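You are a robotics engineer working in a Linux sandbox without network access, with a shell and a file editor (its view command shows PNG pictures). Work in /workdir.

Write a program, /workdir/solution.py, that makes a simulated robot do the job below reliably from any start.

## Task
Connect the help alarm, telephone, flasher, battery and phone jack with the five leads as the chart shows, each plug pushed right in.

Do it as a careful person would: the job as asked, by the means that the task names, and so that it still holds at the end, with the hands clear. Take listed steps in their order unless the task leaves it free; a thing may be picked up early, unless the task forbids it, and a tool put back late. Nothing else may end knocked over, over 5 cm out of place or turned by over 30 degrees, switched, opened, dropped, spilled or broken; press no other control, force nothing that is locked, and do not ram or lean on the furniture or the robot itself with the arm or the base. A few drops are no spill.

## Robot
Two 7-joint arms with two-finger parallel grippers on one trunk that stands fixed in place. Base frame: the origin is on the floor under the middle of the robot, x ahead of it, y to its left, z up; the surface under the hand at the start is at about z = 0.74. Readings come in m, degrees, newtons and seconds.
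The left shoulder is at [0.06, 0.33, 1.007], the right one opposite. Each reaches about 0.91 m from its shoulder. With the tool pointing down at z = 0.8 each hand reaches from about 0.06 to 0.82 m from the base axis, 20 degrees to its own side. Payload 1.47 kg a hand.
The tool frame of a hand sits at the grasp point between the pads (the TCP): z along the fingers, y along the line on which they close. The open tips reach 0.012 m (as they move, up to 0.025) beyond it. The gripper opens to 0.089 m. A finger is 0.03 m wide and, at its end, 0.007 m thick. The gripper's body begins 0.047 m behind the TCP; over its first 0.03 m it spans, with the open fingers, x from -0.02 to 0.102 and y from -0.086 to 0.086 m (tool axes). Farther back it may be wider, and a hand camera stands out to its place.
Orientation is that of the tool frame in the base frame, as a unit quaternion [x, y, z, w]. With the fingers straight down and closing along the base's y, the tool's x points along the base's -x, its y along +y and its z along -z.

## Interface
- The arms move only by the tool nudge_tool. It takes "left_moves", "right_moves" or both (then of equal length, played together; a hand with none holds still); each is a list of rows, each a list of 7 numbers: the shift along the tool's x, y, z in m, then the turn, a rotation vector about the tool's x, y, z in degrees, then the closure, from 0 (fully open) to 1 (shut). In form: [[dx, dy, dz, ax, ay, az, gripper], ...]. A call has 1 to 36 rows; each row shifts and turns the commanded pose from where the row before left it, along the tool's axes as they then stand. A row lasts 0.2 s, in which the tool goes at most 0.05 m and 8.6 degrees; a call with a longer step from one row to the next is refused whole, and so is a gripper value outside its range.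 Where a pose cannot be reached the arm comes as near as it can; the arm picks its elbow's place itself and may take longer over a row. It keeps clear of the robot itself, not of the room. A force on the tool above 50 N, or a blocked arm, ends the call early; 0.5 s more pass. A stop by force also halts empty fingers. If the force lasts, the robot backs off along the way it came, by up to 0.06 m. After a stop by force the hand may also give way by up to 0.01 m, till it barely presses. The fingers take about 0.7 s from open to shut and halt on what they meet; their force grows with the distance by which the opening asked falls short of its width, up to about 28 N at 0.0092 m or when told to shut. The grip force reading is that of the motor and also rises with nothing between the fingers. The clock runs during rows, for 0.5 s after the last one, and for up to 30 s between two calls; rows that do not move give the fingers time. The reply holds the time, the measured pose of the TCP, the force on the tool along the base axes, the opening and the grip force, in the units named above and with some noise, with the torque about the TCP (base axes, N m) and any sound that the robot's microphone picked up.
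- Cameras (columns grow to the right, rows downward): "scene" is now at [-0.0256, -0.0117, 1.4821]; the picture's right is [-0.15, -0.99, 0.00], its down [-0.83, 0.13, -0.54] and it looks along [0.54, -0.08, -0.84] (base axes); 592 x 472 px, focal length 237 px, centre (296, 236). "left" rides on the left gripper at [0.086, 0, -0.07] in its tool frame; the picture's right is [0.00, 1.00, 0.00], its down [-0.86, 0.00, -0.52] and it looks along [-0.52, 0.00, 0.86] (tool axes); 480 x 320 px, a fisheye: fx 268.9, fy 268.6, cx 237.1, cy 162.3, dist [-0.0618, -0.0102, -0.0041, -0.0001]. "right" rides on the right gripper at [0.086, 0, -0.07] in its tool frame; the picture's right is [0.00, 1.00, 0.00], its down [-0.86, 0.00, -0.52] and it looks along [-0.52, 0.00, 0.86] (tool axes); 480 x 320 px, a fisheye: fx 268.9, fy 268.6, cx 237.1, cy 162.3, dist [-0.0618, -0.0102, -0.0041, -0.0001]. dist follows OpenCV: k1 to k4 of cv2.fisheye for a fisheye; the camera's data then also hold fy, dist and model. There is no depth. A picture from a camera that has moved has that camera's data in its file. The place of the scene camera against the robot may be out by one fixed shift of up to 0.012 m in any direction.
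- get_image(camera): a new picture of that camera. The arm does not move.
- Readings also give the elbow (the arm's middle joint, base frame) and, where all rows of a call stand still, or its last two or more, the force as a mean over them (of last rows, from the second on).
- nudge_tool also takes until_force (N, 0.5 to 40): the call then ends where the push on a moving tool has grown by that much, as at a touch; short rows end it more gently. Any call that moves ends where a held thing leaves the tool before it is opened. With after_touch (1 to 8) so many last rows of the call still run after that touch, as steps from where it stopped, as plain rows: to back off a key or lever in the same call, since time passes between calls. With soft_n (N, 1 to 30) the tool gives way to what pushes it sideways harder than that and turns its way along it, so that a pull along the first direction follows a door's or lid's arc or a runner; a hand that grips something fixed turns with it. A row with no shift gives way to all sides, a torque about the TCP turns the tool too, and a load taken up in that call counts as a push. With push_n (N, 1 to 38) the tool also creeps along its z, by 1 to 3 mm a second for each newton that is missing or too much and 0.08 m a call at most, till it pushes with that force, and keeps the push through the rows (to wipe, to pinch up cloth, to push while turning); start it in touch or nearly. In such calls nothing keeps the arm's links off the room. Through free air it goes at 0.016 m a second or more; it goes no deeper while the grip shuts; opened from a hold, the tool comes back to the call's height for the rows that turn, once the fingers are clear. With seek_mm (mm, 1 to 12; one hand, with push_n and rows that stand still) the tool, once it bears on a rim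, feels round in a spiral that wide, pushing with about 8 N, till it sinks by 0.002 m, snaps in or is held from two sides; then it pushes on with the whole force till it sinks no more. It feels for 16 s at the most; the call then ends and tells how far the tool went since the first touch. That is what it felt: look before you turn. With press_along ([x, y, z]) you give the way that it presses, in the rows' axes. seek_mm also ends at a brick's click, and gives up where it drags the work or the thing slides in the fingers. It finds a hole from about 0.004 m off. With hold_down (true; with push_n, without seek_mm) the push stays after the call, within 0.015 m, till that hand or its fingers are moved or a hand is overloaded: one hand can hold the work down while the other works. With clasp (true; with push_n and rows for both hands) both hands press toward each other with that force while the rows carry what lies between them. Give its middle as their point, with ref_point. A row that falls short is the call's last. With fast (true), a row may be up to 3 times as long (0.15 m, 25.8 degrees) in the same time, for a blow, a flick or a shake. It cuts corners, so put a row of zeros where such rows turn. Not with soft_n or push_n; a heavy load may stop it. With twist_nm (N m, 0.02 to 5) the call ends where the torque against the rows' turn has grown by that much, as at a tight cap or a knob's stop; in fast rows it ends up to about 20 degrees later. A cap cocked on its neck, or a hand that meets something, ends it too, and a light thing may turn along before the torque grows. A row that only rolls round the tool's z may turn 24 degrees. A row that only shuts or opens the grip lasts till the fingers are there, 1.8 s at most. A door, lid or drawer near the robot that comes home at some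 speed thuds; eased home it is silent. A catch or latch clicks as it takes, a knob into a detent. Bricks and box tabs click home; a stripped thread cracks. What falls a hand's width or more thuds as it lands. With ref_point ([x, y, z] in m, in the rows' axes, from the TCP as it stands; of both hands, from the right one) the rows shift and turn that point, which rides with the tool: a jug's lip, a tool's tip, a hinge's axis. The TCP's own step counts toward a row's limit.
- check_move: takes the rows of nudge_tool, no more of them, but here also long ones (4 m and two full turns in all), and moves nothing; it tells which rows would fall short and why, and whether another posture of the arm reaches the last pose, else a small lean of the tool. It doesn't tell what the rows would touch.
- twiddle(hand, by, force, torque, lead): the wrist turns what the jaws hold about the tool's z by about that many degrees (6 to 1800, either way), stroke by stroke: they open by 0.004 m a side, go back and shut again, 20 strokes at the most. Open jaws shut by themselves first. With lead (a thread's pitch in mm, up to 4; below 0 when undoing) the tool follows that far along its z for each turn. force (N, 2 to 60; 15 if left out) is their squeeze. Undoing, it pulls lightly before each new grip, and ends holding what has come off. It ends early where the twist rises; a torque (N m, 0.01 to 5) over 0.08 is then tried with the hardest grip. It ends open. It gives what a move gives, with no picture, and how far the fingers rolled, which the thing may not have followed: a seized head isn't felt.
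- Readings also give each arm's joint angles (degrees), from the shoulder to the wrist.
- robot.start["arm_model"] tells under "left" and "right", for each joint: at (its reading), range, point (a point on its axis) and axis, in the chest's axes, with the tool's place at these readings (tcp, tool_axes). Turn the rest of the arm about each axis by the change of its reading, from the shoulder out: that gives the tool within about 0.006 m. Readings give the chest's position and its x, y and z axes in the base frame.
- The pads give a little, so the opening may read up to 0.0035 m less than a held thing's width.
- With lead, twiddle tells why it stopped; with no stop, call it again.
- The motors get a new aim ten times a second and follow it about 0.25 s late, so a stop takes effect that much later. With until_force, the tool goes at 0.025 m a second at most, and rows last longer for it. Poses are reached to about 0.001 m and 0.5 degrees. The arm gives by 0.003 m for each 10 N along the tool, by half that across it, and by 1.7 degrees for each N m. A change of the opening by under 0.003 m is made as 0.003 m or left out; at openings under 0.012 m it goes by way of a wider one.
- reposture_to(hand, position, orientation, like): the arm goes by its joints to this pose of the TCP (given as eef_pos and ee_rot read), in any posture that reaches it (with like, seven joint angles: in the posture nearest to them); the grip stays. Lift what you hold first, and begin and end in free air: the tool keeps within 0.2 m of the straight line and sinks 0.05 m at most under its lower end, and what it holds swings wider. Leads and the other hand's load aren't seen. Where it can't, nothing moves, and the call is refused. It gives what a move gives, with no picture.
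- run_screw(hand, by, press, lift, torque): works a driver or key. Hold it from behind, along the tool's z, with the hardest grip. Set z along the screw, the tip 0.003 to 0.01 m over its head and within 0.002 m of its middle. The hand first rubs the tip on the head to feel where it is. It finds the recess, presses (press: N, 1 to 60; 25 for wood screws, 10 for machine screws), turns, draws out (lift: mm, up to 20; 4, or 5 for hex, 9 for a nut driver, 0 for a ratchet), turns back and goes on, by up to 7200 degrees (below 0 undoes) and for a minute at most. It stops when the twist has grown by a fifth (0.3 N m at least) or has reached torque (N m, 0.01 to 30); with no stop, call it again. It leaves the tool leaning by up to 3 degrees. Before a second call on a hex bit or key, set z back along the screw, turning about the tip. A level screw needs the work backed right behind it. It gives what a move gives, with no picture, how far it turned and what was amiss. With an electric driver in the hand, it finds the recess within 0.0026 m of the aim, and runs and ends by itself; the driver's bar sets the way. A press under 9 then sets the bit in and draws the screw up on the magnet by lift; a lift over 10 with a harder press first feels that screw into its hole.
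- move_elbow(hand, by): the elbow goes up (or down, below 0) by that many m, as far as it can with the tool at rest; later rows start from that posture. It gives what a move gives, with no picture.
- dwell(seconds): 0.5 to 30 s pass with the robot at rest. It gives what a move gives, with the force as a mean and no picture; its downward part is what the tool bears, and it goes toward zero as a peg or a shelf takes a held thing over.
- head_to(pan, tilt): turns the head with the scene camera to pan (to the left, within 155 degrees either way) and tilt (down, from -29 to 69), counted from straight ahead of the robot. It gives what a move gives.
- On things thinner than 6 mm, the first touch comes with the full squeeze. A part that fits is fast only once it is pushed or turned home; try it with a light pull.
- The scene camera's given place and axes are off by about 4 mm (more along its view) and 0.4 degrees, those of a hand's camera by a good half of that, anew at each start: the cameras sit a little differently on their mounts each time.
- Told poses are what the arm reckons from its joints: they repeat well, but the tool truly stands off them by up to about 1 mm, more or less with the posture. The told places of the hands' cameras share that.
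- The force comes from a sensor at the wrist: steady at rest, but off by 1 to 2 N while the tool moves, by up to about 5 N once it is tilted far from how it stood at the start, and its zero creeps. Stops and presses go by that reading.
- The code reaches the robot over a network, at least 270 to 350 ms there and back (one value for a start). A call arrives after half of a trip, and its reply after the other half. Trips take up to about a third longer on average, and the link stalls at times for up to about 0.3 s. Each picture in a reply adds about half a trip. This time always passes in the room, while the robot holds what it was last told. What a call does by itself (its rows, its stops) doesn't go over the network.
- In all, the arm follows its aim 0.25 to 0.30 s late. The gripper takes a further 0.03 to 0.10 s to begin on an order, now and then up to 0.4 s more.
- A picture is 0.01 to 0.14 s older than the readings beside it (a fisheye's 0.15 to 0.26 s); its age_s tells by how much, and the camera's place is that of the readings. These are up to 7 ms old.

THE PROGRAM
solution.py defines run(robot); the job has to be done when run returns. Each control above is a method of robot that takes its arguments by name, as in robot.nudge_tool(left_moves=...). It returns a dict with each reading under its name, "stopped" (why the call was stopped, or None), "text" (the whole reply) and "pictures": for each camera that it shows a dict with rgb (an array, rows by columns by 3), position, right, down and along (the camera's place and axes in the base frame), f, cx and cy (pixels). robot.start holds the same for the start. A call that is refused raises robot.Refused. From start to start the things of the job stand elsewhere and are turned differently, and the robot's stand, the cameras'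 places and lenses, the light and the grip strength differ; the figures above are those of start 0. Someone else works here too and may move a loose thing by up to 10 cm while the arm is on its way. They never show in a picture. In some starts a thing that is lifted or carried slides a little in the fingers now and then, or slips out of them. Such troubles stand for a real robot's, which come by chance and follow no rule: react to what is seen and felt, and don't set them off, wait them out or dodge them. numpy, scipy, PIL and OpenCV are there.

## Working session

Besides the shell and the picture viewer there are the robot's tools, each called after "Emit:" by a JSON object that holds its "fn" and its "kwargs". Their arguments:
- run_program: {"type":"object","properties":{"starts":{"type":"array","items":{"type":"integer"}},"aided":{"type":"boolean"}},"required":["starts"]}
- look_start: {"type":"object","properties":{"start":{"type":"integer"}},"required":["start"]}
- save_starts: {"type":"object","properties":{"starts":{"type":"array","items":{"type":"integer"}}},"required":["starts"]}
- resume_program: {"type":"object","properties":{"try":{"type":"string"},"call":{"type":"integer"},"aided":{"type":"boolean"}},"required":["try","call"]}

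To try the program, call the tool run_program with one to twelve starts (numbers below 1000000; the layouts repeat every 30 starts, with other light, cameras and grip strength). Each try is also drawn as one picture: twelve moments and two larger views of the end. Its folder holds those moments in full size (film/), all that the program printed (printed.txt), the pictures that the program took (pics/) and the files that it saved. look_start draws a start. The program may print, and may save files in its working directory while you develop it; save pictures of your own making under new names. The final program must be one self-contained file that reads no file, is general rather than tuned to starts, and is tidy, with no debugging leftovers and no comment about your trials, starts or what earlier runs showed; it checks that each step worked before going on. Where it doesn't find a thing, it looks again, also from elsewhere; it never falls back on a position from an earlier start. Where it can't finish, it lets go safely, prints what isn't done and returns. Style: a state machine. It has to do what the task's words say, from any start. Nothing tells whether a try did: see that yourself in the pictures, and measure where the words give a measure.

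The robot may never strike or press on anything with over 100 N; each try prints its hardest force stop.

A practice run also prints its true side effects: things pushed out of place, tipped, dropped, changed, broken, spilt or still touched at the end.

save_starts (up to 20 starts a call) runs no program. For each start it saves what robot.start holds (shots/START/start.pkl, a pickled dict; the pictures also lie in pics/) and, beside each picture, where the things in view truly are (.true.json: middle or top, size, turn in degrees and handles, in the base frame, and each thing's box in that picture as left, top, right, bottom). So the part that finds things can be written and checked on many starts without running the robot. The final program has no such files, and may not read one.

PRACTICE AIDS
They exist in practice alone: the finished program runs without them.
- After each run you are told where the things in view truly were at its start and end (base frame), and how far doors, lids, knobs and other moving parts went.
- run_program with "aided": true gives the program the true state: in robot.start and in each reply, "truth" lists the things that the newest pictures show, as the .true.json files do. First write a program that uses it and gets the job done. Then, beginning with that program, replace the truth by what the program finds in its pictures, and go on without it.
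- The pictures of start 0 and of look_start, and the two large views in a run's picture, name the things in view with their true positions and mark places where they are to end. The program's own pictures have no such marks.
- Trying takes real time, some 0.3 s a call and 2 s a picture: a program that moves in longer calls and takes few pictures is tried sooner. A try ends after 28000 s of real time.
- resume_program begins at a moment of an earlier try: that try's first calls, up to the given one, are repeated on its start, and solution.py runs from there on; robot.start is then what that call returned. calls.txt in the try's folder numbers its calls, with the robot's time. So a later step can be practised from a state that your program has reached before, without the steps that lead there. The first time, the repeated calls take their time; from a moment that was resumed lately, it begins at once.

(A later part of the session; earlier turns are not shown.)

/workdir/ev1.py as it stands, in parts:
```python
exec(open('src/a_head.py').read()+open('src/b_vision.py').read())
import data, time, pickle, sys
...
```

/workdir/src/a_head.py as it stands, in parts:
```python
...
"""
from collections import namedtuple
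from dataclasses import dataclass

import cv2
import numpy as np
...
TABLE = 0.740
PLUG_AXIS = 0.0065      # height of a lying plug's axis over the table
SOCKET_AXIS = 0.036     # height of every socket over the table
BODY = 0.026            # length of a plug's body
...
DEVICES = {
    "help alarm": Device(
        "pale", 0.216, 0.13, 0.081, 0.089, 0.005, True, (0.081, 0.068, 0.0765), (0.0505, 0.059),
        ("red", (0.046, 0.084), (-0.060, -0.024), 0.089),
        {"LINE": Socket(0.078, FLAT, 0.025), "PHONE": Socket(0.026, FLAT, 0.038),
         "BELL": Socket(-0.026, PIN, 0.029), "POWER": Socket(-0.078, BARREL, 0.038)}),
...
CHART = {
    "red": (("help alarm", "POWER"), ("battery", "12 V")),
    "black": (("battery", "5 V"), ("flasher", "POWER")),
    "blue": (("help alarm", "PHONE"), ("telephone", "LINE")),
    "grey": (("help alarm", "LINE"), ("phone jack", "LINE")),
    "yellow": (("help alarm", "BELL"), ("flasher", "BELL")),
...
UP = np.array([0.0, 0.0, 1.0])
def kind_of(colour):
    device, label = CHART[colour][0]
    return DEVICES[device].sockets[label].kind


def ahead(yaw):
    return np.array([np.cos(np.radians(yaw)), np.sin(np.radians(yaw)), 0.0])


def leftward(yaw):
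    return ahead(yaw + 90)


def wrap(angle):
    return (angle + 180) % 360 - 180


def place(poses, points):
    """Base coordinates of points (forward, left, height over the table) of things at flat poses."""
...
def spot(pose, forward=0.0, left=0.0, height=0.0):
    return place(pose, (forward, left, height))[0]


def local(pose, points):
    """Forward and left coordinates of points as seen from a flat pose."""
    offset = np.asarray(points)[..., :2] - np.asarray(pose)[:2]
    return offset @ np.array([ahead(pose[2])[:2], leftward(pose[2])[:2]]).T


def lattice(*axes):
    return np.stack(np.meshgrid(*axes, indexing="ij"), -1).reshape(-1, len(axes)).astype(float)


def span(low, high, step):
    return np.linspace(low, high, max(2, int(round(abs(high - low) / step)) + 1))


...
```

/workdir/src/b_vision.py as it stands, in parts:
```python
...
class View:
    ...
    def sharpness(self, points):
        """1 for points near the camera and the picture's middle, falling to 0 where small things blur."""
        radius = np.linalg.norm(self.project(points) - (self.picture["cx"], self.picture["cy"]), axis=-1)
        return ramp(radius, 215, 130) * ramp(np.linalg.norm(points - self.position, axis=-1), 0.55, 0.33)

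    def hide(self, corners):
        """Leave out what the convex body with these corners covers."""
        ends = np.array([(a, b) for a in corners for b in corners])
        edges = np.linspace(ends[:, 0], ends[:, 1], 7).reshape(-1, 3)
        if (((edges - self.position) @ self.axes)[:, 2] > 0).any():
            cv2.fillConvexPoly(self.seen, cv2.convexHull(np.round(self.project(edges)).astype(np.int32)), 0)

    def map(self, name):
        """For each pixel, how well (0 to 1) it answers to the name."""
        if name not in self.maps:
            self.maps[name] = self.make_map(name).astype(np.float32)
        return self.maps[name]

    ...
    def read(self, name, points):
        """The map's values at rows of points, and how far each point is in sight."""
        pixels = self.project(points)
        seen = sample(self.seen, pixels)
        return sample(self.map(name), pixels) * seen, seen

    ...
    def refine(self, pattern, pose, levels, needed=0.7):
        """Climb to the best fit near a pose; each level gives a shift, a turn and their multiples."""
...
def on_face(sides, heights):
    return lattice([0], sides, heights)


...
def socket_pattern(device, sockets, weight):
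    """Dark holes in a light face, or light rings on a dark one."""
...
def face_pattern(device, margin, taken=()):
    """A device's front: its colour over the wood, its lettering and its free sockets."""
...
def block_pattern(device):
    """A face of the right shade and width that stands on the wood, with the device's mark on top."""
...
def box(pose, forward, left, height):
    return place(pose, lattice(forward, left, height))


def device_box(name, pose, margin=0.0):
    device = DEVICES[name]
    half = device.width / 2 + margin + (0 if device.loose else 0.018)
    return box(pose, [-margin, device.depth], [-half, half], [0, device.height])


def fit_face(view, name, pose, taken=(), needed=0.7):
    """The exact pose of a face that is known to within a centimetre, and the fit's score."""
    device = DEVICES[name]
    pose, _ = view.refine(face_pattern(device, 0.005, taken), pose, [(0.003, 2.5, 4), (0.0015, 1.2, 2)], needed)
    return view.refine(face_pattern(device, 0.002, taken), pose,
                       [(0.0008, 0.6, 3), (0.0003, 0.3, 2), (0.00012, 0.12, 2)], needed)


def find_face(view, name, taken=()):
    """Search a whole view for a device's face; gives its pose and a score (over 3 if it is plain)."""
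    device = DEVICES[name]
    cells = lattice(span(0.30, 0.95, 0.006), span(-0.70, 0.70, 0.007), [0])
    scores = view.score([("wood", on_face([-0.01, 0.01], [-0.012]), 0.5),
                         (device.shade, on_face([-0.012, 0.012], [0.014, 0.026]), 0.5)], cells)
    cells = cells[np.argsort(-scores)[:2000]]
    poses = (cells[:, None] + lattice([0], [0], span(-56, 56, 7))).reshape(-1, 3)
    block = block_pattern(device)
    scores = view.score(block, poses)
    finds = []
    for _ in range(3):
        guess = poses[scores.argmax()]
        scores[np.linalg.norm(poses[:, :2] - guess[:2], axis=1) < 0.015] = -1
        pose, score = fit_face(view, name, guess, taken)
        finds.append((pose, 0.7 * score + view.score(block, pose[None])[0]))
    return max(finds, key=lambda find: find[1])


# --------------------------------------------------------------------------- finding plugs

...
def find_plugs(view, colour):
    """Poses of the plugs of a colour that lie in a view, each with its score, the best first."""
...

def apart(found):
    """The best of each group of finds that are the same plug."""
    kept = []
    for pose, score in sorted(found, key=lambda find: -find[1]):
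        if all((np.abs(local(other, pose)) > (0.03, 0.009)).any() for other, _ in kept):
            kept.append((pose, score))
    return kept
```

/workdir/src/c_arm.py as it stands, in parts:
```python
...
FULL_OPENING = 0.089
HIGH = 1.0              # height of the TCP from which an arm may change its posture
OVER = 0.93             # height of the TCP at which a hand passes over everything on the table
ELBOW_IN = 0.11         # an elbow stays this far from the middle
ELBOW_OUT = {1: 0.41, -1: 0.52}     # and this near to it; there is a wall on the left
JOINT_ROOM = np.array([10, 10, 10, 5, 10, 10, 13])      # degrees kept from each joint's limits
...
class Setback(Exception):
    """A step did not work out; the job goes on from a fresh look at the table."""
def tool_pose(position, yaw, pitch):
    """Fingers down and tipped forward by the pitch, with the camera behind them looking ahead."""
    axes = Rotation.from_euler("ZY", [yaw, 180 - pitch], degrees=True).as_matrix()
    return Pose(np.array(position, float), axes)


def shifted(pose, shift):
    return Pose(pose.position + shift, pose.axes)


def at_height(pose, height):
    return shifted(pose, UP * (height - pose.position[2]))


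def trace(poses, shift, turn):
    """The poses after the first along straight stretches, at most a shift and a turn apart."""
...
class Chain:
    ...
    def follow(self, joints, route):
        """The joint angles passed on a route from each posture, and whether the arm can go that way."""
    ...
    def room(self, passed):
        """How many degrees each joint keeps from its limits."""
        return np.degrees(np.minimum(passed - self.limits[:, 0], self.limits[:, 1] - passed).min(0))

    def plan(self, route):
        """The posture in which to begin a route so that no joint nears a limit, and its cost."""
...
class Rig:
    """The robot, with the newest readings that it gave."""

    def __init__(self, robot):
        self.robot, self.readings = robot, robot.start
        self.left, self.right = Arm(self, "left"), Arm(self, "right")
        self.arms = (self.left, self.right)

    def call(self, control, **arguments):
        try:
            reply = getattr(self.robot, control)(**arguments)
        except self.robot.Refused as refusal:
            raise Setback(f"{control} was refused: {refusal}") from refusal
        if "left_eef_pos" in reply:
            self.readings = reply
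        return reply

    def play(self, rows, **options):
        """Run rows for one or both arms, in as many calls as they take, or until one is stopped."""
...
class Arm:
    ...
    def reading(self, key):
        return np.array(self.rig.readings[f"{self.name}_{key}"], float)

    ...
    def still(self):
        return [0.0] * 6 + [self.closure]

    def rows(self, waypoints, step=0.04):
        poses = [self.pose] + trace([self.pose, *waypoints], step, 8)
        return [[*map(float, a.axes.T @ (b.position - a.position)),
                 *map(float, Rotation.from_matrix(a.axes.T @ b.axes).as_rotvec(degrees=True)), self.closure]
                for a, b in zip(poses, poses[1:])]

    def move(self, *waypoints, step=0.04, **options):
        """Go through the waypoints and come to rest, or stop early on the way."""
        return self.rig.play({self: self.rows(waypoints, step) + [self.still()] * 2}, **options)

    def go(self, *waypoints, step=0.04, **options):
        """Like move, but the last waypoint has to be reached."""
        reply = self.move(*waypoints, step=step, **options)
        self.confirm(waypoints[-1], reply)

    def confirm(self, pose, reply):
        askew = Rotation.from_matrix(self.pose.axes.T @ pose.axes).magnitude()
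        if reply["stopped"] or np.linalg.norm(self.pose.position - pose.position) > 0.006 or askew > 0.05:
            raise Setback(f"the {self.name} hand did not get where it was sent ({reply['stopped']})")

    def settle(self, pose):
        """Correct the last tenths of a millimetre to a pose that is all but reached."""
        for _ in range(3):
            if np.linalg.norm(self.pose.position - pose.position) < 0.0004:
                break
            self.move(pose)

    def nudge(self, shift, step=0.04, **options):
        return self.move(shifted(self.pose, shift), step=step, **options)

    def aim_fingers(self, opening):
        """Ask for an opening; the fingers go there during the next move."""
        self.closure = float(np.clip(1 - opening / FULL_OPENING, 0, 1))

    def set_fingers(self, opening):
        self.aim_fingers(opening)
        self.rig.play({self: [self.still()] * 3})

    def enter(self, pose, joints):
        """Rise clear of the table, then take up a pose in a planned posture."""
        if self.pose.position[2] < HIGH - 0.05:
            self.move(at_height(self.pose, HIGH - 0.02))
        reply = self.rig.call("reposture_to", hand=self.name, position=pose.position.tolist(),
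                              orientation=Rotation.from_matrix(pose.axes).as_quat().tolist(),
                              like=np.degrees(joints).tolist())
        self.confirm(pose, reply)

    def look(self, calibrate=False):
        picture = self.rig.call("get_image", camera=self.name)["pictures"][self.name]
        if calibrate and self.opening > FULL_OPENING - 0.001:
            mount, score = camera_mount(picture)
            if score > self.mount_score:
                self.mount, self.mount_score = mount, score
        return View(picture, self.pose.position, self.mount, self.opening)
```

```bash
cd /workdir && python3 - <<'E'
s=open('src/a_head.py').read()
s=s.replace('from dataclasses import dataclass\n','from dataclasses import dataclass\nfrom enum import Enum, auto\n').replace('from collections import namedtuple','from collections import Counter, namedtuple')
s=s.replace('''def ahead(yaw):''','''def socket_of(end):
    return DEVICES[end[0]].sockets[end[1]]


def ahead(yaw):''')
open('src/a_head.py','w').write(s)
E
cat > src/d_geo.py <<'E'

# --------------------------------------------------------------------------- ways and grasps

FINGER_HALF = 0.015     # half a finger's width
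TIP = 0.025             # how far the tips of nearly shut fingers stand beyond the TCP
SET_BACK = 0.004        # the fingers' front edge is this far behind the plug's shoulder
LOOK_RISE = 0.075       # a plug is looked at from this far over its grasp
CARRY_HEIGHT = 0.060    # of a carried plug's axis over the table
STAND_OFF = 0.032       # from a held plug's shoulder to the face, when the socket is sighted

# How a plug is taken: the hand's pitch, how far forward of the usual place on the plug,
# how high the finger tips stay over the table, and the opening with which they come down.
Grip = namedtuple("Grip", "pitch along gap opening")
FIRM_GRIPS = [Grip(pitch, 0.0, 0.001, 0.031) for pitch in (7, 2, 13)]
# These stay over cords that lie beside a plug, and only serve to move it to a clear place.
LIGHT_GRIPS = [Grip(0, 0.002, 0.0045, 0.025), Grip(0, -0.023, 0.004, 0.018), Grip(0, 0.019, 0.0045, 0.025)]

# Corners of the fingers, the gripper's body, the camera and the wrist in the tool frame.
HAND = np.vstack([lattice([-0.015, 0.015], [-0.026, 0.026], [TIP, -0.01]),
                  lattice([-0.020, 0.040], [-0.065, 0, 0.065], [-0.047]),
                  lattice([0.070, 0.102], [-0.030, 0.030], [-0.047]),
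                  lattice([-0.040], [-0.025, 0.025], [-0.10])])


def holding(shoulder, yaw, grip):
    """The hand's pose when the shoulder of the plug that it holds is at a point."""
    cos, sin = np.cos(np.radians(grip.pitch)), np.sin(np.radians(grip.pitch))
    forward = FINGER_HALF * cos + TIP * sin + SET_BACK - grip.along
    down = TIP * cos + FINGER_HALF * sin + grip.gap - PLUG_AXIS
    return tool_pose(shoulder - forward * ahead(yaw) + down * UP, yaw, grip.pitch)


def grasp_pose(plug, grip):
    return holding(spot(plug, BODY / 2, 0, PLUG_AXIS), plug[2], grip)


def socket_pose(face, socket, grip, gap):
    return holding(spot(face, -gap, socket.side, SOCKET_AXIS), face[2], grip)


def clear_of_devices(poses, faces, nose=0.0, margin=0.006):
    """Whether the hand, with a plug's nose ahead of its fingers, keeps off the devices at all poses."""
    corners = np.vstack([HAND, [-FINGER_HALF - nose, 0, TIP]])
    points = np.vstack([pose.position + corners @ pose.axes.T for pose in poses])
    heights = points[:, 2] - TABLE
    for name, face in faces.items():
        device = DEVICES[name]
        forward, left = local(face, points).T
        within = (np.abs(left) < device.width / 2 + margin) & (forward < device.depth + margin)
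        if (within & (forward > -margin) & (heights < device.height + margin)).any() or \
                (within & (forward > 0.015 - margin) & (heights < device.peak + margin)).any():
            return False
    return True


def carry_route(start, end, faces, nose):
    """Waypoints that lift a plug, take it across clear of the devices and end at a pose."""
    height = TABLE + CARRY_HEIGHT + TIP - PLUG_AXIS
    lifted, over = at_height(start, height), at_height(end, height)
    back = -ahead(np.mean([face[2] for face in faces.values()]))
    for detour in (0.0, 0.025, 0.05, 0.09, 0.14):
        route = [lifted, shifted(lifted, back * detour), shifted(over, back * detour), over]
        if clear_of_devices(trace(route, 0.012, 8)[2:-1] or [over], faces, nose):
            return [lifted, over, end] if detour == 0 else route + [end]
    return None


def press_routes(face, device, socket):
    """Ways for the left hand's shut fingers down onto a device's top, leaning away from the right hand."""
    point = spot(face, 0.087, min(socket.side + 0.097, 0.062, device.width / 2 - 0.025), device.height)
    for turn, pitch in ((-60, 18), (-60, 25), (-75, 22), (-48, 27)):
        pose = tool_pose(point, face[2] + turn, pitch)
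        pose = shifted(pose, -pose.axes @ (FINGER_HALF, 0, TIP))
        over = shifted(pose, 0.06 * UP)
        yield [at_height(shifted(over, -0.07 * ahead(face[2] + turn)), ENTRY), over, pose]
E
python3 - <<'E'
s=open('/workdir/src/c_arm.py').read()
s=s.replace('''HIGH = 1.0              # height of the TCP from which an arm may change its posture
OVER = 0.93             # height of the TCP at which a hand passes over everything on the table
''','''ENTRY = 0.97            # height of the TCP at which an arm may change its posture
OVER = 0.92             # height of the TCP at which a hand passes over everything on the table
''')
a=s.index('    def enter(self'); b=s.index('    def look(self')
s=s[:a]+'''    def can_follow(self, route):
        """Whether the arm can go along a route from its present posture."""
        passed, able = self.chain.follow(np.radians(self.reading("joint angles"))[None], [self.pose, *route])
        return able[0] and (self.chain.room(passed) > JOINT_ROOM - 3).all()

    def rise(self):
        """Go up clear of the table, and a little towards the shoulder if the arm is stretched."""
        if self.pose.position[2] < ENTRY - 0.015:
            reach = (self.pose.position - self.chain.points[0]) * (1, 1, 0)
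            back = reach * min(0, 0.62 / np.linalg.norm(reach) - 1)
            self.move(at_height(self.pose, max(self.pose.position[2], OVER - 0.03)),
                      at_height(shifted(self.pose, back), ENTRY))

    def enter(self, pose, joints):
        """Rise, then take up a pose in a planned posture."""
        self.rise()
        reply = self.rig.call("reposture_to", hand=self.name, position=pose.position.tolist(),
                              orientation=Rotation.from_matrix(pose.axes).as_quat().tolist(),
                              like=np.degrees(joints).tolist())
        self.confirm(pose, reply)

'''+s[b:]
s=s.replace('''            self.readings = reply
        return reply
''','''            self.readings = reply
        self.sounds.update(word for word in ("snap", "pop") if word in str(reply.get("heard", "")))
        return reply
''').replace('''        self.robot, self.readings = robot, robot.start
''','''        self.robot, self.readings, self.sounds = robot, robot.start, set()
''').replace('"""The robot, with the newest readings that it gave."""','"""The robot, with the newest readings that it gave and the sounds that it has heard."""')
open('/workdir/src/c_arm.py','w').write(s)
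E
cat > src/e_job.py <<'E'

# --------------------------------------------------------------------------- the job

PLAIN_FACE = 2.9        # scores from which a face and a plug count as found
PLAIN_PLUG = 0.62
GUARD = 4.0             # N at which a move near the things is stopped
TRIES = 9               # setbacks after which a lead is given up

# Where the hands look from: forward and to the side of the row's middle, and the height.
VIEWPOINTS = [(-0.17, 0.19, 0.26), (-0.22, 0.29, 0.26), (-0.12, 0.13, 0.24), (-0.27, 0.16, 0.28)]
# Where the nose is tried (left, up) after it has met the socket's rim so many times.
SEARCH = np.array([(0, 0), (0, 1.5), (0, -1.5), (1.5, 0), (-1.5, 0)]) / 1000


class State(Enum):
    SURVEY = auto()     # find the devices and the loose plugs
    CHOOSE = auto()     # the next plug, its hand and its way
    HOVER = auto()      # look at the plug from close by
    PICK = auto()
    CARRY = auto()
    LAY = auto()        # put the plug down at a better place
    ALIGN = auto()      # sight the socket through the fingers
    HOLD = auto()       # the other hand holds the device down
    PUSH = auto()
    RELEASE = auto()
    RECOVER = auto()    # after a setback: put down what is held and clear the hands
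    FINISH = auto()


@dataclass
class Task:
    """One plug's move: into the socket at one end of its lead, or first to a resting place."""
    colour: str
    end: tuple
    plug: np.ndarray
    rest: np.ndarray
    arm: Arm
    grip: Grip
    joints: np.ndarray
    cost: float
    misses: int = 0

    @property
    def kind(self):
        return kind_of(self.colour)


class Job:
    def __init__(self, robot):
        self.rig = Rig(robot)
        self.row = np.array([0.63, 0.0, 0.0])       # the middle of the devices' fronts; straight ahead at first
        self.faces, self.plugs, self.views = {}, {}, []
        self.home = set()                           # the sockets whose plugs are pushed right in
        self.setbacks = Counter()
        self.task = self.helper = self.hemmed = None
        self.carrying = False

    def run(self):
        state = State.SURVEY
        while state is not None:
            try:
                state = getattr(self, state.name.lower())()
            except Setback as setback:
                print(f"{state.name}: {setback}")
                self.setbacks[self.task.colour if self.task else None] += 1
                state = State.RECOVER if self.setbacks.total() < 4 * TRIES else State.FINISH

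    def open_ends(self, colour):
        return [end for end in CHART[colour] if end not in self.home]

    def taken(self, name):
        return [label for device, label in self.home if device == name]

    def leads_to_do(self):
        """The leads that are not done or given up; one that is half done comes first."""
        leads = [colour for colour in CHART if self.open_ends(colour) and self.setbacks[colour] < TRIES]
        return sorted(leads, key=lambda colour: (self.setbacks[colour] // 3, len(self.open_ends(colour))))

    # ---- SURVEY

    def survey(self):
        self.task, self.hemmed, self.views = None, None, []
        for viewpoint in VIEWPOINTS:
            self.look_round(*viewpoint)
            lost = self.locate_devices()
            if not lost:
                self.locate_plugs()
                if all(len(self.plugs[c]) == len(self.open_ends(c)) for c in self.leads_to_do()[:1]):
                    break
        if lost:
            raise Setback(f"the {lost[0]} was not found")
        return State.CHOOSE

    def look_round(self, forward, side, height):
        """Both hands look at the devices' fronts and then straight down at the table."""
        poses = {arm: [tool_pose(spot(self.row, forward, arm.side * side, height), self.row[2], pitch)
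                       for pitch in (20, 0)] for arm in self.rig.arms}
        for arm in sorted(poses, key=lambda arm: -arm.side * local(self.row, arm.pose.position)[1]):
            arm.rise()
            if arm.opening < FULL_OPENING - 0.001:
                arm.set_fingers(FULL_OPENING)
            if not (arm.can_follow(poses[arm]) and np.linalg.norm(arm.pose.position - poses[arm][0].position) < 0.05):
                joints, cost = arm.chain.plan(poses[arm])
                if np.isinf(cost):
                    del poses[arm]
                else:
                    arm.enter(poses[arm][0], joints)
        for turn in range(2 if poses else 0):
            self.rig.play({arm: arm.rows([own[turn]]) + [arm.still()] * 2 for arm, own in poses.items()})
            self.views += [arm.look(calibrate=not self.home and turn == 0) for arm in poses]

    def locate_devices(self):
        """Fit each device where it was, or else search for it; gives the names of those not found."""
        lost = []
        for name in DEVICES:
            taken = self.taken(name)
            views = [view for view in self.views if view.axes[2, 2] > -0.75]
            finds = [rated_face(view, name, self.faces[name], taken) for view in views if name in self.faces]
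            if not any(score >= PLAIN_FACE for _, score in finds):
                finds += [find_face(view, name, taken) for view in views]
            face, score = max(finds, key=lambda find: find[1], default=(None, 0))
            note("face", name, face, score, [f[1] for f in finds])
            if score >= PLAIN_FACE or (name in self.faces and score >= 0.7 * PLAIN_FACE):
                self.faces[name] = face
                for view in views:
                    view.hide(device_box(name, face))
            else:
                lost.append(name)
        if not lost:
            ends = np.array([self.faces["phone jack"], self.faces["flasher"]])
            across = ends[0] - ends[1]
            self.row = np.array([*ends.mean(0)[:2], np.degrees(np.arctan2(-across[0], across[1]))])
        return lost

    def mask(self, view):
        """Leave the devices and the plugs in them out of a view."""
        for name, face in self.faces.items():
            view.hide(device_box(name, face, 0.002))
        for end in self.home:
            side = socket_of(end).side
            view.hide(box(self.faces[end[0]], [-0.036, 0], [side - 0.009, side + 0.009], [0.028, 0.044]))
        return view

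    def locate_plugs(self):
        finds = [(pose, score, colour) for view in map(self.mask, self.views)
                 for colour in CHART if self.open_ends(colour) for pose, score in find_plugs(view, colour)]
        finds = [find for find in apart(finds) if find[1] >= PLAIN_PLUG]
        note("plugs", finds)
        self.plugs = {colour: [pose for pose, _, own in finds if own == colour][:len(self.open_ends(colour))]
                      for colour in CHART}

    # ---- CHOOSE

    def choose(self):
        for colour in self.leads_to_do():
            self.task = self.next_move(colour)
            if self.task:
                return State.HOVER
            print(f"CHOOSE: no way is seen for the {colour} lead")
            self.setbacks[colour] += 3
        return State.SURVEY if self.leads_to_do() else State.FINISH

    def next_move(self, colour):
        """The best move for a lead: its left plug belongs in its left socket, so that it gets no loop."""
        ends = sorted(self.open_ends(colour), key=lambda end: local(self.row, self.socket_place(end))[1])
        plugs = sorted(self.plugs[colour], key=lambda plug: local(self.row, plug)[1])
        pairs = list(zip(plugs, ends)) if len(plugs) == len(ends) else [(p, e) for p in plugs for e in ends]
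        pairs.sort(key=lambda pair: np.linalg.norm(pair[0][:2] - self.socket_place(pair[1])[:2]))
        for plug, end in pairs:
            hemmed = self.hemmed is not None and np.linalg.norm(self.hemmed[0][:2] - plug[:2]) < 0.005
            task = None if hemmed else self.plan_move(colour, end, plug, None, FIRM_GRIPS)
            task = task or self.plan_relay(colour, end, plug, self.hemmed[1] if hemmed else FIRM_GRIPS)
            if task:
                return task
        return None

    def socket_place(self, end):
        return spot(self.faces[end[0]], 0, socket_of(end).side, SOCKET_AXIS)

    def needs_helper(self, end):
        """A round plug cannot bear down on a light device, so the other hand has to."""
        return end[0] == "help alarm" and not socket_of(end).kind.keyed

    def goal_pose(self, end, rest, grip, gap=STAND_OFF):
        return socket_pose(self.faces[end[0]], socket_of(end), grip, gap) if rest is None else grasp_pose(rest, grip)

    def plan_move(self, colour, end, plug, rest, grips):
        """The easiest way to take a plug to its socket or to a resting place, if there is one."""
        arms = [self.rig.right] if rest is None and self.needs_helper(end) else self.rig.arms
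        for grip in grips:
            start = grasp_pose(plug, grip)
            way = carry_route(start, self.goal_pose(end, rest, grip), self.faces, nose_reach(colour, grip))
            if way is None or not clear_of_devices([start], self.faces, margin=0.003):
                continue
            route = [at_height(start, ENTRY), start, *way, self.goal_pose(end, rest, grip, -0.01)]
            tasks = [Task(colour, end, plug, rest, arm, grip, *arm.chain.plan(route)) for arm in arms]
            task = min(tasks, key=lambda task: task.cost - 2 * task.arm.side * local(self.row, route[-1].position)[1])
            if np.isfinite(task.cost):
                return task
        return None

    def resting_places(self, colour, end, near):
        """Bare places on the table within the lead's reach, those near a point and the socket first."""
        face, side = self.faces[end[0]], socket_of(end).side
        moves = lattice(span(-0.25, -0.07, 0.02), side + span(-0.20, 0.20, 0.02), [-28, 0, 28])
        rests = np.column_stack([place(face, moves)[:, :2], face[2] + moves[:, 2]])
        cost = np.linalg.norm(rests[:, :2] - near[:2], axis=1) + np.hypot(moves[:, 0], moves[:, 1] - side) * 1.3 \
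            + np.abs(moves[:, 2]) * 0.002
        usable = bare(self.views, rests) & (np.abs(local(self.row, rests)[:, 1]) < 0.42)
        for other in set(CHART[colour]) & self.home:
            usable &= np.linalg.norm(rests[:, :2] - self.socket_place(other)[:2], axis=1) < 0.29
        return rests[usable][np.argsort(cost[usable])]

    def plan_relay(self, colour, end, plug, grips):
        """A move to a bare place from which the plug can be taken to its socket in one go."""
        for rest in self.resting_places(colour, end, plug)[:120]:
            onward = self.plan_move(colour, end, rest, None, FIRM_GRIPS[:1])
            leeway = onward and all(self.plan_move(colour, end, rest + (0, 0, turn), None, FIRM_GRIPS)
                                    for turn in (-7, 7))
            task = leeway and self.plan_move(colour, end, plug, rest, grips)
            if task:
                return task
        return None

    # ---- HOVER, PICK, CARRY, LAY

    def make_room(self, arm, points):
        """Take the other hand aside if it is near any of the points."""
        other = self.rig.other(arm)
        needed = max(other.side * local(self.row, point)[1] for point in points) + 0.25
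        if other.side * local(self.row, other.pose.position)[1] < needed - 0.01:
            for forward in (-0.17, -0.12, -0.22):
                pose = tool_pose(spot(self.row, forward, other.side * min(needed, 0.40), 0.28), self.row[2], 0)
                joints, cost = other.chain.plan([pose])
                if np.isfinite(cost):
                    return other.enter(pose, joints)

    def hover(self):
        task, arm = self.task, self.task.arm
        grasp = grasp_pose(task.plug, task.grip)
        self.make_room(arm, [grasp.position, self.goal_pose(task.end, task.rest, task.grip).position])
        arm.enter(at_height(grasp, ENTRY), task.joints)
        arm.aim_fingers(task.grip.opening)
        arm.go(at_height(grasp, OVER - 0.02))
        for _ in range(3):
            arm.go(shifted(grasp_pose(task.plug, task.grip), LOOK_RISE * UP), until_force=GUARD)
            view = self.mask(arm.look())
            finds = [pose for pose, score in find_plugs(view, task.colour)
                     if score >= PLAIN_PLUG - 0.1 and np.linalg.norm(pose[:2] - task.plug[:2]) < 0.025
                     and abs(wrap(pose[2] - task.plug[2])) < 30]
            if not finds:
                raise Setback(f"the {task.colour} plug is no longer where it was seen")
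            change = finds[0] - task.plug
            task.plug[:] = finds[0]
            note("hover", change, [clutter(view, task.plug, g) for g in [task.grip] + LIGHT_GRIPS])
            if np.linalg.norm(change[:2]) < 0.008 and abs(wrap(change[2])) < 10:
                break
        if task.grip in FIRM_GRIPS and clutter(view, task.plug, task.grip) > 0.04:
            grips = sorted(LIGHT_GRIPS, key=lambda grip: clutter(view, task.plug, grip) + 4 * abs(grip.along))
            turn = self.setbacks[task.colour] % len(grips)
            self.hemmed = (task.plug, grips[turn:] + grips[:turn])
            return State.CHOOSE
        return State.PICK

    def pick(self):
        task, arm = self.task, self.task.arm
        grasp = grasp_pose(task.plug, task.grip)
        arm.move(shifted(grasp, 0.02 * UP), until_force=GUARD)
        arm.move(grasp, until_force=GUARD - 1)
        if arm.pose.position[2] > grasp.position[2] + 0.002:
            raise Setback(f"something lies beside the {task.colour} plug")
        arm.set_fingers(0)
        self.check_grip()
        self.carrying, self.grasped = True, arm.pose
        self.sag = self.grasped.position[2] - grasp.position[2]
        self.reference = arm.look()
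        return State.CARRY

    def check_grip(self):
        task = self.task
        firm = task.grip in FIRM_GRIPS
        error = task.arm.opening - task.kind.width
        if (abs(error) > 0.0012) if firm else not (0.002 < task.arm.opening < 0.024):
            self.carrying = self.carrying and task.arm.opening > 0.002
            raise Setback(f"the fingers do not hold the {task.colour} plug alone ({task.arm.opening:.4f} m)")

    def carry(self):
        task, arm = self.task, self.task.arm
        goal = shifted(self.goal_pose(task.end, task.rest, task.grip), self.sag * UP)
        route = carry_route(arm.pose, goal, self.faces, nose_reach(task.colour, task.grip))
        if route is None:
            raise Setback("there is no way past the devices")
        arm.go(*route[:-1], until_force=GUARD + 1)
        self.check_grip()
        return State.ALIGN if task.rest is None else State.LAY

    def lay(self):
        self.put_down(self.task.rest)
        return State.SURVEY

    def put_down(self, rest):
        arm = self.task.arm
        arm.move(shifted(grasp_pose(rest, self.task.grip), (self.sag + 0.0005) * UP), until_force=GUARD - 1)
        self.let_go()

    def let_go(self):
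        arm = self.task.arm
        arm.set_fingers(arm.opening + 0.011)
        self.carrying = False
        arm.nudge(0.045 * UP, step=0.015)

    # ---- ALIGN, HOLD, PUSH, RELEASE

    def sighting_pose(self, gap=STAND_OFF):
        task = self.task
        left, up = SEARCH[task.misses]
        return shifted(self.goal_pose(task.end, None, task.grip, gap),
                       left * leftward(self.faces[task.end[0]][2]) + (up + self.sag) * UP)

    def align(self):
        task, arm, name = self.task, self.task.arm, self.task.end[0]
        for _ in range(4):
            arm.go(self.sighting_pose(), until_force=GUARD)
            view = arm.look()
            face, score = sight_socket(view, name, task.end[1], self.faces[name], self.taken(name))
            change = face - self.faces[name]
            note("align", change, score)
            self.faces[name] = face
            if np.linalg.norm(self.sighting_pose().position - arm.pose.position) < 0.003 and abs(change[2]) < 2:
                break
        self.check_grip()
        return State.HOLD if self.needs_helper(task.end) and not self.helper else State.PUSH

    def hold(self):
        helper, (name, _) = self.rig.left, self.task.end
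        for route in press_routes(self.faces[name], DEVICES[name], socket_of(self.task.end)):
            joints, cost = helper.chain.plan(route)
            if np.isfinite(cost):
                break
        else:
            raise Setback(f"the left hand cannot reach the top of the {name}")
        helper.enter(route[0], joints)
        self.helper = helper
        helper.aim_fingers(0)
        helper.go(route[1])
        helper.move(shifted(route[2], -0.006 * UP), until_force=GUARD)
        if abs(helper.pose.position[2] - route[2].position[2]) > 0.005:
            raise Setback(f"the left hand did not meet the top of the {name}")
        self.rig.play({helper: [helper.still()] * 10}, push_n=28, hold_down=True,
                      press_along=(helper.pose.axes.T @ -UP).tolist())
        return State.ALIGN

    def lift_helper(self):
        if self.helper:
            helper, self.helper = self.helper, None
            helper.nudge(0.05 * UP, step=0.015)
            helper.move(at_height(shifted(helper.pose, 0.06 * leftward(self.row[2])), ENTRY))

    def bearing(self, push):
        """How hard to bear down on the plug, so that a loose device does not slide under a push."""
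        if self.helper or not DEVICES[self.task.end[0]].loose:
            return 0.0
        return np.clip(0.85 * (push - 1), 0, 21) if self.task.kind.keyed else np.clip(push - 14, 0, 6)

    def push(self):
        """Push in short steps, giving way sideways, till the plug has snapped in and goes no further."""
        task, arm, nose = self.task, self.task.arm, self.task.kind.nose
        yaw = self.faces[task.end[0]][2]
        axes = np.array([ahead(yaw), leftward(yaw), UP])
        start = self.sighting_pose(nose + 0.004)
        arm.go(start, until_force=GUARD)
        arm.settle(start)
        self.rig.sounds.discard("snap")
        zero, aim = arm.force, arm.pose.position
        step, depth, peak, seated = np.array([0.003, 0, 0]), -0.004, 0.0, False
        for _ in range(30):
            aim = aim + step @ axes
            reply = arm.nudge(step @ axes)
            back, side, down = axes @ (arm.force - zero) * (-1, 1, 1)
            before, depth = depth, (arm.pose.position - start.position) @ axes[0] - 0.004
            snapped = "snap" in self.rig.sounds
            note("push", *(1000 * axes @ (arm.pose.position - start.position) - (4, 0, 0)), back, side, down, snapped)
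            peak = peak if snapped else max(peak, back)
            seated = snapped and back > min(peak + 4, 36) and depth - before < 0.0005
            on_rim = depth < 0.002 and back > (5.5 if self.bearing(6) > 0 else 12)
            if seated or on_rim or reply["stopped"] or back > 40 or depth > nose + 0.005:
                break
            wanted = self.bearing(back + 2) if depth > 0.002 else 0
            step = np.array([0.0015 if depth < 0.003 else 0.002, 0.00015 * side,
                             np.clip(0.00025 * (down - wanted), -0.002, 0.001)])
        if not reply["stopped"]:
            arm.nudge(arm.pose.position - aim)
        if snapped:
            return State.RELEASE
        task.misses += 1
        arm.nudge(-(STAND_OFF - nose + depth) * axes[0], step=0.01)
        if task.misses == len(SEARCH) or depth > 0.004:
            raise Setback(f"the {task.colour} plug did not go home ({1000 * depth:.0f} mm in, at {back:.0f} N)")
        return State.ALIGN

    def release(self):
        task, arm = self.task, self.task.arm
        self.let_go()
        self.lift_helper()
        arm.nudge(0.03 * UP)
        view = arm.look()
        self.home.add(task.end)
        print(f"the {task.colour} plug is in {task.end[1]} of the {task.end[0]}")
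        return State.SURVEY

    # ---- RECOVER, FINISH

    def recover(self):
        self.lift_helper()
        if self.carrying:
            self.carrying = False
            task, arm = self.task, self.task.arm
            for rest in [*self.resting_places(task.colour, task.end, arm.pose.position)[:40], task.plug]:
                route = carry_route(arm.pose, grasp_pose(rest, task.grip), self.faces, nose_reach(task.colour, task.grip))
                if route and arm.can_follow(route):
                    arm.move(*route[:-1], until_force=GUARD + 3)
                    break
            arm.move(at_height(arm.pose, self.grasped.position[2] + 0.0005), until_force=GUARD - 1)
            self.let_go()
        elif self.task and self.task.arm.pose.position[2] < TABLE + 0.1:
            self.let_go()
        return State.SURVEY

    def finish(self):
        for arm in self.rig.arms:
            arm.rise()
        for colour in CHART:
            for device, label in self.open_ends(colour):
                print(f"not done: the {colour} lead is not in {label} of the {device}")


def run(robot):
    Job(robot).run()
E
python3 - <<'E'
s=open('/workdir/src/b_vision.py').read()
a=s.index('def find_face(')
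b=s.index('# --------------------------------------------------------------------------- finding plugs')
s=s[:a]+'''def rated_face(view, name, pose, taken=()):
    """Like fit_face, with a score for the whole device (about 3 or more if it is plainly there)."""
    device = DEVICES[name]
    pose, score = fit_face(view, name, pose, taken)
    no_holes = 0.4 if len(taken) == len(device.sockets) else 0.0
    return pose, 0.7 * score + no_holes + view.score(block_pattern(device), pose[None])[0]


def find_face(view, name, taken=()):
    """Search a whole view for a device's face; gives its pose and its score."""
    device = DEVICES[name]
    cells = lattice(span(0.30, 0.95, 0.006), span(-0.70, 0.70, 0.007), [0])
    scores = view.score([("wood", on_face([-0.01, 0.01], [-0.012]), 0.5),
                         (device.shade, on_face([-0.012, 0.012], [0.014, 0.026]), 0.5)], cells)
    cells = cells[np.argsort(-scores)[:2000]]
    poses = (cells[:, None] + lattice([0], [0], span(-56, 56, 7))).reshape(-1, 3)
    scores = view.score(block_pattern(device), poses)
    finds = []
    for _ in range(3):
        guess = poses[scores.argmax()]
        scores[np.linalg.norm(poses[:, :2] - guess[:2], axis=1) < 0.015] = -1
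        finds.append(rated_face(view, name, guess, taken))
    return max(finds, key=lambda find: find[1])


def sight_socket(view, name, label, face, taken):
    """A face's pose from close by, set sideways by the one hole; the score is that of the hole."""
    device = DEVICES[name]
    pattern = face_pattern(device, 0.002, taken) + socket_pattern(device, [device.sockets[label]], 1.0)
    face, _ = view.refine(pattern, face, [(0.001, 0.7, 5), (0.0003, 0.3, 2), (0.00012, 0.12, 2)], 0.35)
    moves = lattice(span(-0.002, 0.002, 0.0002), span(-0.002, 0.002, 0.0001), [0])
    poses = np.column_stack([place(face, moves)[:, :2], np.full(len(moves), face[2])])
    scores = view.score(socket_pattern(device, [device.sockets[label]], 1.0), poses, 0.5)
    best = moves[scores >= scores.max() - 0.1 * abs(scores.max())].mean(0)
    note("hole", best * 1000)
    return np.array([*spot(face, 0, best[1])[:2], face[2]]), scores.max()


'''+s[b:]
a=s.index('def apart(found):')
s=s[:a]+'''def apart(found):
    """The best of each group of finds (pose, score, ...) that are the same plug."""
    kept = []
    for find in sorted(found, key=lambda find: -find[1]):
        if all((np.abs(local(other[0], find[0])) > (0.03, 0.009)).any() for other in kept):
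            kept.append(find)
    return kept


def bare(views, poses):
    """For each pose, whether a view shows only wood where a plug and the fingers would be."""
    zone = lattice(span(-0.036, 0.032, 0.003), span(-0.027, 0.027, 0.003), [0.002])
    shares = [view.read("wood", place(poses, zone)) for view in views]
    return np.any([(wood.mean(1) > 0.97) & (view.sharpness(place(poses, (0, 0, 0))[:, 0]) > 0.3)
                   for (wood, _), view in zip(shares, views)], 0)


def clutter(view, plug, grip):
    """The share of the table under the fingers of a grip that other things take up."""
    front = BODY / 2 - SET_BACK + grip.along
    sides = span(0.011, grip.opening / 2 + 0.008, 0.001)
    zone = lattice(span(front - 0.031, front + 0.001, 0.001), np.r_[-sides, sides], [0.003])
    return float((view.read("not wood", place(plug[None], zone))[0] > 0.6).mean())
'''
open('/workdir/src/b_vision.py','w').write(s)
s=open('/workdir/src/d_geo.py').read()
s=s.replace('def clear_of_devices(','''def nose_reach(colour, grip):
    """How far a held plug's nose stands ahead of the fingers."""
    return max(0.0, SET_BACK - grip.along + kind_of(colour).nose)


def clear_of_devices(''')
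open('/workdir/src/d_geo.py','w').write(s)
E
cat > src/z_debug.py <<'E'


# ---- DEBUG
import pickle as _pk, time as _tm, traceback as _tb
np.set_printoptions(suppress=True, precision=4, linewidth=220)
_LOG, _NOTES = [], open("notes.txt", "w")
def _fmt(x):
    if isinstance(x, (float, np.floating)): return "%.2f" % x if abs(x) > 0.1 else "%.4f" % x
    if isinstance(x, (list, tuple)): return "[" + " ".join(map(_fmt, x)) + "]"
    return str(x)
def note(*a):
    _NOTES.write("  %d " % len(_LOG) + " ".join(map(_fmt, a)) + "\n"); _NOTES.flush()
_print = print
def print(*a):
    note("PRINT", *a)
    if " plug is in " not in a[0]: _print(len(_LOG), *a)
class _Robot:
    def __init__(s, r): s.r, s.start, s.Refused = r, r.start, r.Refused; _LOG.append(("start", {}, r.start))
    def __getattr__(s, n):
        def f(**k):
            try: r = getattr(s.r, n)(**k)
            except s.Refused as e:
                _LOG.append((n, k, {"refused": str(e)})); raise
            _LOG.append((n, k, r))
            if r.get("stopped") or r.get("heard"): note("!", n, r.get("stopped"), r.get("heard"))
            return r
        return f
_STATES = []
def _wrap(name):
    g = getattr(Job, name)
    def f(self):
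        t = self.task
        snap = dict(faces={k: v.copy() for k, v in self.faces.items()}, home=set(self.home), row=self.row.copy(),
                    mounts={a.name: a.mount for a in self.rig.arms},
                    task=t and dict(colour=t.colour, end=t.end, plug=t.plug.copy(), rest=t.rest, arm=t.arm.name, grip=tuple(t.grip), misses=t.misses))
        _STATES.append((name, len(_LOG), snap))
        _NOTES.write("%s call %d t %.0f real %.0f %s\n" % (name.upper(), len(_LOG), self.rig.readings["t"], _tm.time() - _T0,
                     "" if name != "hover" else " ".join(map(_fmt, (t.colour, t.end, t.arm.name, t.plug, t.rest, tuple(t.grip), t.cost, np.degrees(t.joints).round())))))
        if LIMIT and len(self.home) >= LIMIT and name == "survey": return None
        return g(self)
    setattr(Job, name, f)
for _s in State: _wrap(_s.name.lower())
_T0 = _tm.time()
def run(robot):
    job = None
    try:
        job = Job(_Robot(robot)); job.run()
    except Exception:
        _print(_tb.format_exc()[-900:]); note(_tb.format_exc())
    finally:
        _pk.dump(dict(log=_LOG, states=_STATES), open("log.pkl", "wb"))
        _print("home", len(job.home), "calls", len(_LOG), "real %.0f" % (_tm.time() - _T0))
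E
cat > build.sh <<'E'
#!/bin/bash
# build.sh [LIMIT] : debug build ; build.sh final
cd /workdir
if [ "$1" = final ]; then cat src/[a-e]_*.py | grep -v '^ *note(' > solution.py
else cat src/[a-e]_*.py src/z_debug.py > solution.py; echo "LIMIT = ${1:-0}" >> solution.py; fi
python3 -m py_compile solution.py && wc -l solution.py
E
chmod +x build.sh; ./build.sh 3; python3 -m pyflakes solution.py 2>&1 | head
```

```text
1334 solution.py
python3.13: No module named pyflakes
```

Emit:
{"fn": "run_program", "kwargs": {"starts": [0,31,34], "aided": true}}

```text
start 0: the program ran to its end; ended at 264 s after 145 calls; force stops 0; side effects: none; picture: runs/010_start0/film.png
truly, at the start (base frame, m): grey lead middle [0.36, 0.093, 0.744]; grey plug middle [0.466, 0.172, 0.746], turned -75.0 degrees; grey plug middle [0.491, 0.075, 0.746], turned -75.0 degrees; blue lead middle [0.322, 0.147, 0.743]; blue plug middle [0.436, 0.214, 0.746], turned -82.0 degrees; blue plug middle [0.45, 0.115, 0.746], turned -82.0 degrees; yellow lead middle [0.4, -0.333, 0.743]; yellow plug middle [0.532, -0.319, 0.746], turned -106.0 degrees; yellow plug middle [0.504, -0.415, 0.746], turned -106.0 degrees; red lead middle [0.404, -0.056, 0.743]; red plug middle [0.508, 0.024, 0.746], turned -76.0 degrees; red plug middle [0.532, -0.074, 0.746], turned -72.0 degrees; black lead middle [0.379, -0.169, 0.744]; black plug middle [0.438, -0.053, 0.746], turned -52.0 degrees; black plug middle [0.506, -0.131, 0.746], turned -51.0 degrees; big button telephone middle [0.634, 0.197, 0.795], turned -78.0 degrees
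truly, at the end (base frame, m): grey lead middle [0.36, 0.093, 0.744]; grey plug middle [0.466, 0.172, 0.746], turned -75.0 degrees; grey plug middle [0.491, 0.075, 0.746], turned -75.0 degrees; blue lead middle [0.322, 0.147, 0.743]; blue plug middle [0.436, 0.214, 0.746], turned -82.0 degrees; blue plug middle [0.45, 0.115, 0.746], turned -82.0 degrees; yellow lead middle [0.4, -0.333, 0.743]; yellow plug middle [0.532, -0.319, 0.746], turned -106.0 degrees; yellow plug middle [0.504, -0.415, 0.746], turned -106.0 degrees; red lead middle [0.508, -0.218, 0.77]; red plug middle [0.579, -0.114, 0.776], turned -78.0 degrees; red plug middle [0.587, -0.192, 0.775], turned -81.0 degrees; black lead middle [0.461, -0.254, 0.772]; black plug middle [0.595, -0.248, 0.775], turned -79.0 degrees; black plug middle [0.514, -0.142, 0.747], turned 144.0 degrees; backup power pack middle [0.683, -0.207, 0.784], turned -82.0 degrees
home 3 calls 146 real 544

start 31: the program ran to its end; ended at 440 s after 225 calls; force stops 1, the hardest at 50 N; side effects: none; picture: runs/010_start31/film.png
truly, at the start (base frame, m): grey lead middle [0.355, 0.109, 0.743]; grey plug middle [0.462, 0.187, 0.746], turned -76.0 degrees; grey plug middle [0.486, 0.09, 0.746], turned -76.0 degrees; blue lead middle [0.255, 0.284, 0.742]; blue plug middle [0.37, 0.348, 0.746], turned -83.0 degrees; blue plug middle [0.382, 0.249, 0.746], turned -83.0 degrees; yellow lead middle [0.377, -0.396, 0.743]; yellow plug middle [0.468, -0.3, 0.746], turned -66.0 degrees; yellow plug middle [0.509, -0.391, 0.746], turned -66.0 degrees; red lead middle [0.371, -0.042, 0.743]; red plug middle [0.47, 0.043, 0.746], turned -72.0 degrees; red plug middle [0.501, -0.052, 0.746], turned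 -72.0 degrees; black lead middle [0.39, -0.217, 0.743]; black plug middle [0.502, -0.15, 0.746], turned -82.0 degrees; black plug middle [0.517, -0.249, 0.746], turned -82.0 degrees; backup power pack middle [0.663, -0.16, 0.784], turned -78.0 degrees
truly, at the end (base frame, m): grey lead middle [0.355, 0.109, 0.743]; grey plug middle [0.462, 0.187, 0.746], turned -76.0 degrees; grey plug middle [0.486, 0.09, 0.746], turned -76.0 degrees; blue lead middle [0.255, 0.284, 0.742]; blue plug middle [0.37, 0.348, 0.746], turned -83.0 degrees; blue plug middle [0.382, 0.249, 0.746], turned -83.0 degrees; yellow lead middle [0.377, -0.396, 0.743]; yellow plug middle [0.468, -0.3, 0.746], turned -66.0 degrees; yellow plug middle [0.509, -0.391, 0.746], turned -66.0 degrees; red lead middle [0.453, -0.14, 0.755]; red plug middle [0.56, -0.064, 0.776], turned -81.0 degrees; red plug middle [0.573, -0.154, 0.776], turned -76.0 degrees; black lead middle [0.439, -0.236, 0.75]; black plug middle [0.587, -0.209, 0.775], turned -75.0 degrees; black plug middle [0.52, -0.252, 0.747], turned -69.0 degrees; backup power pack middle [0.671, -0.159, 0.784], turned -76.0 degrees
92 PUSH: the red plug did not go home (18 mm in, at 8 N)
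home 3 calls 226 real 830

start 34: the program ran to its end; ended at 328 s after 169 calls; force stops 0; side effects: none; picture: runs/010_start34/film.png
truly, at the start (base frame, m): grey lead middle [0.41, 0.15, 0.743]; grey plug middle [0.543, 0.199, 0.746], turned -86.0 degrees; grey plug middle [0.521, 0.103, 0.746], turned -86.0 degrees; blue lead middle [0.446, 0.37, 0.743]; blue plug middle [0.578, 0.372, 0.746], turned -111.0 degrees; blue plug middle [0.542, 0.279, 0.746], turned -112.0 degrees; yellow lead middle [0.367, -0.174, 0.743]; yellow plug middle [0.495, -0.165, 0.746], turned -108.0 degrees; yellow plug middle [0.472, -0.261, 0.746], turned -112.0 degrees; red lead middle [0.416, 0.018, 0.743]; red plug middle [0.541, 0.043, 0.746], turned -100.0 degrees; red plug middle [0.528, -0.054, 0.746], turned -101.0 degrees; black lead middle [0.337, -0.061, 0.741]; black plug middle [0.461, 0.011, 0.746], turned -77.0 degrees; black plug middle [0.449, -0.094, 0.747], turned -77.0 degrees; backup power pack middle [0.713, -0.196, 0.784], turned -95.0 degrees
truly, at the end (base frame, m): grey lead middle [0.41, 0.15, 0.743]; grey plug middle [0.543, 0.199, 0.746], turned -86.0 degrees; grey plug middle [0.521, 0.103, 0.746], turned -86.0 degrees; blue lead middle [0.446, 0.37, 0.743]; blue plug middle [0.578, 0.372, 0.746], turned -111.0 degrees; blue plug middle [0.542, 0.279, 0.746], turned -112.0 degrees; yellow lead middle [0.38, -0.241, 0.745]; yellow plug middle [0.52, -0.176, 0.747], turned -63.0 degrees; yellow plug middle [0.475, -0.264, 0.747], turned -77.0 degrees; red lead middle [0.513, -0.108, 0.757]; red plug middle [0.641, -0.072, 0.776], turned -96.0 degrees; red plug middle [0.622, -0.16, 0.776], turned -96.0 degrees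; black lead middle [0.455, -0.258, 0.755]; black plug middle [0.579, -0.373, 0.777], turned -97.0 degrees; black plug middle [0.469, -0.142, 0.747], turned -30.0 degrees; backup power pack middle [0.713, -0.196, 0.784], turned -95.0 degrees
home 3 calls 170 real 642
```

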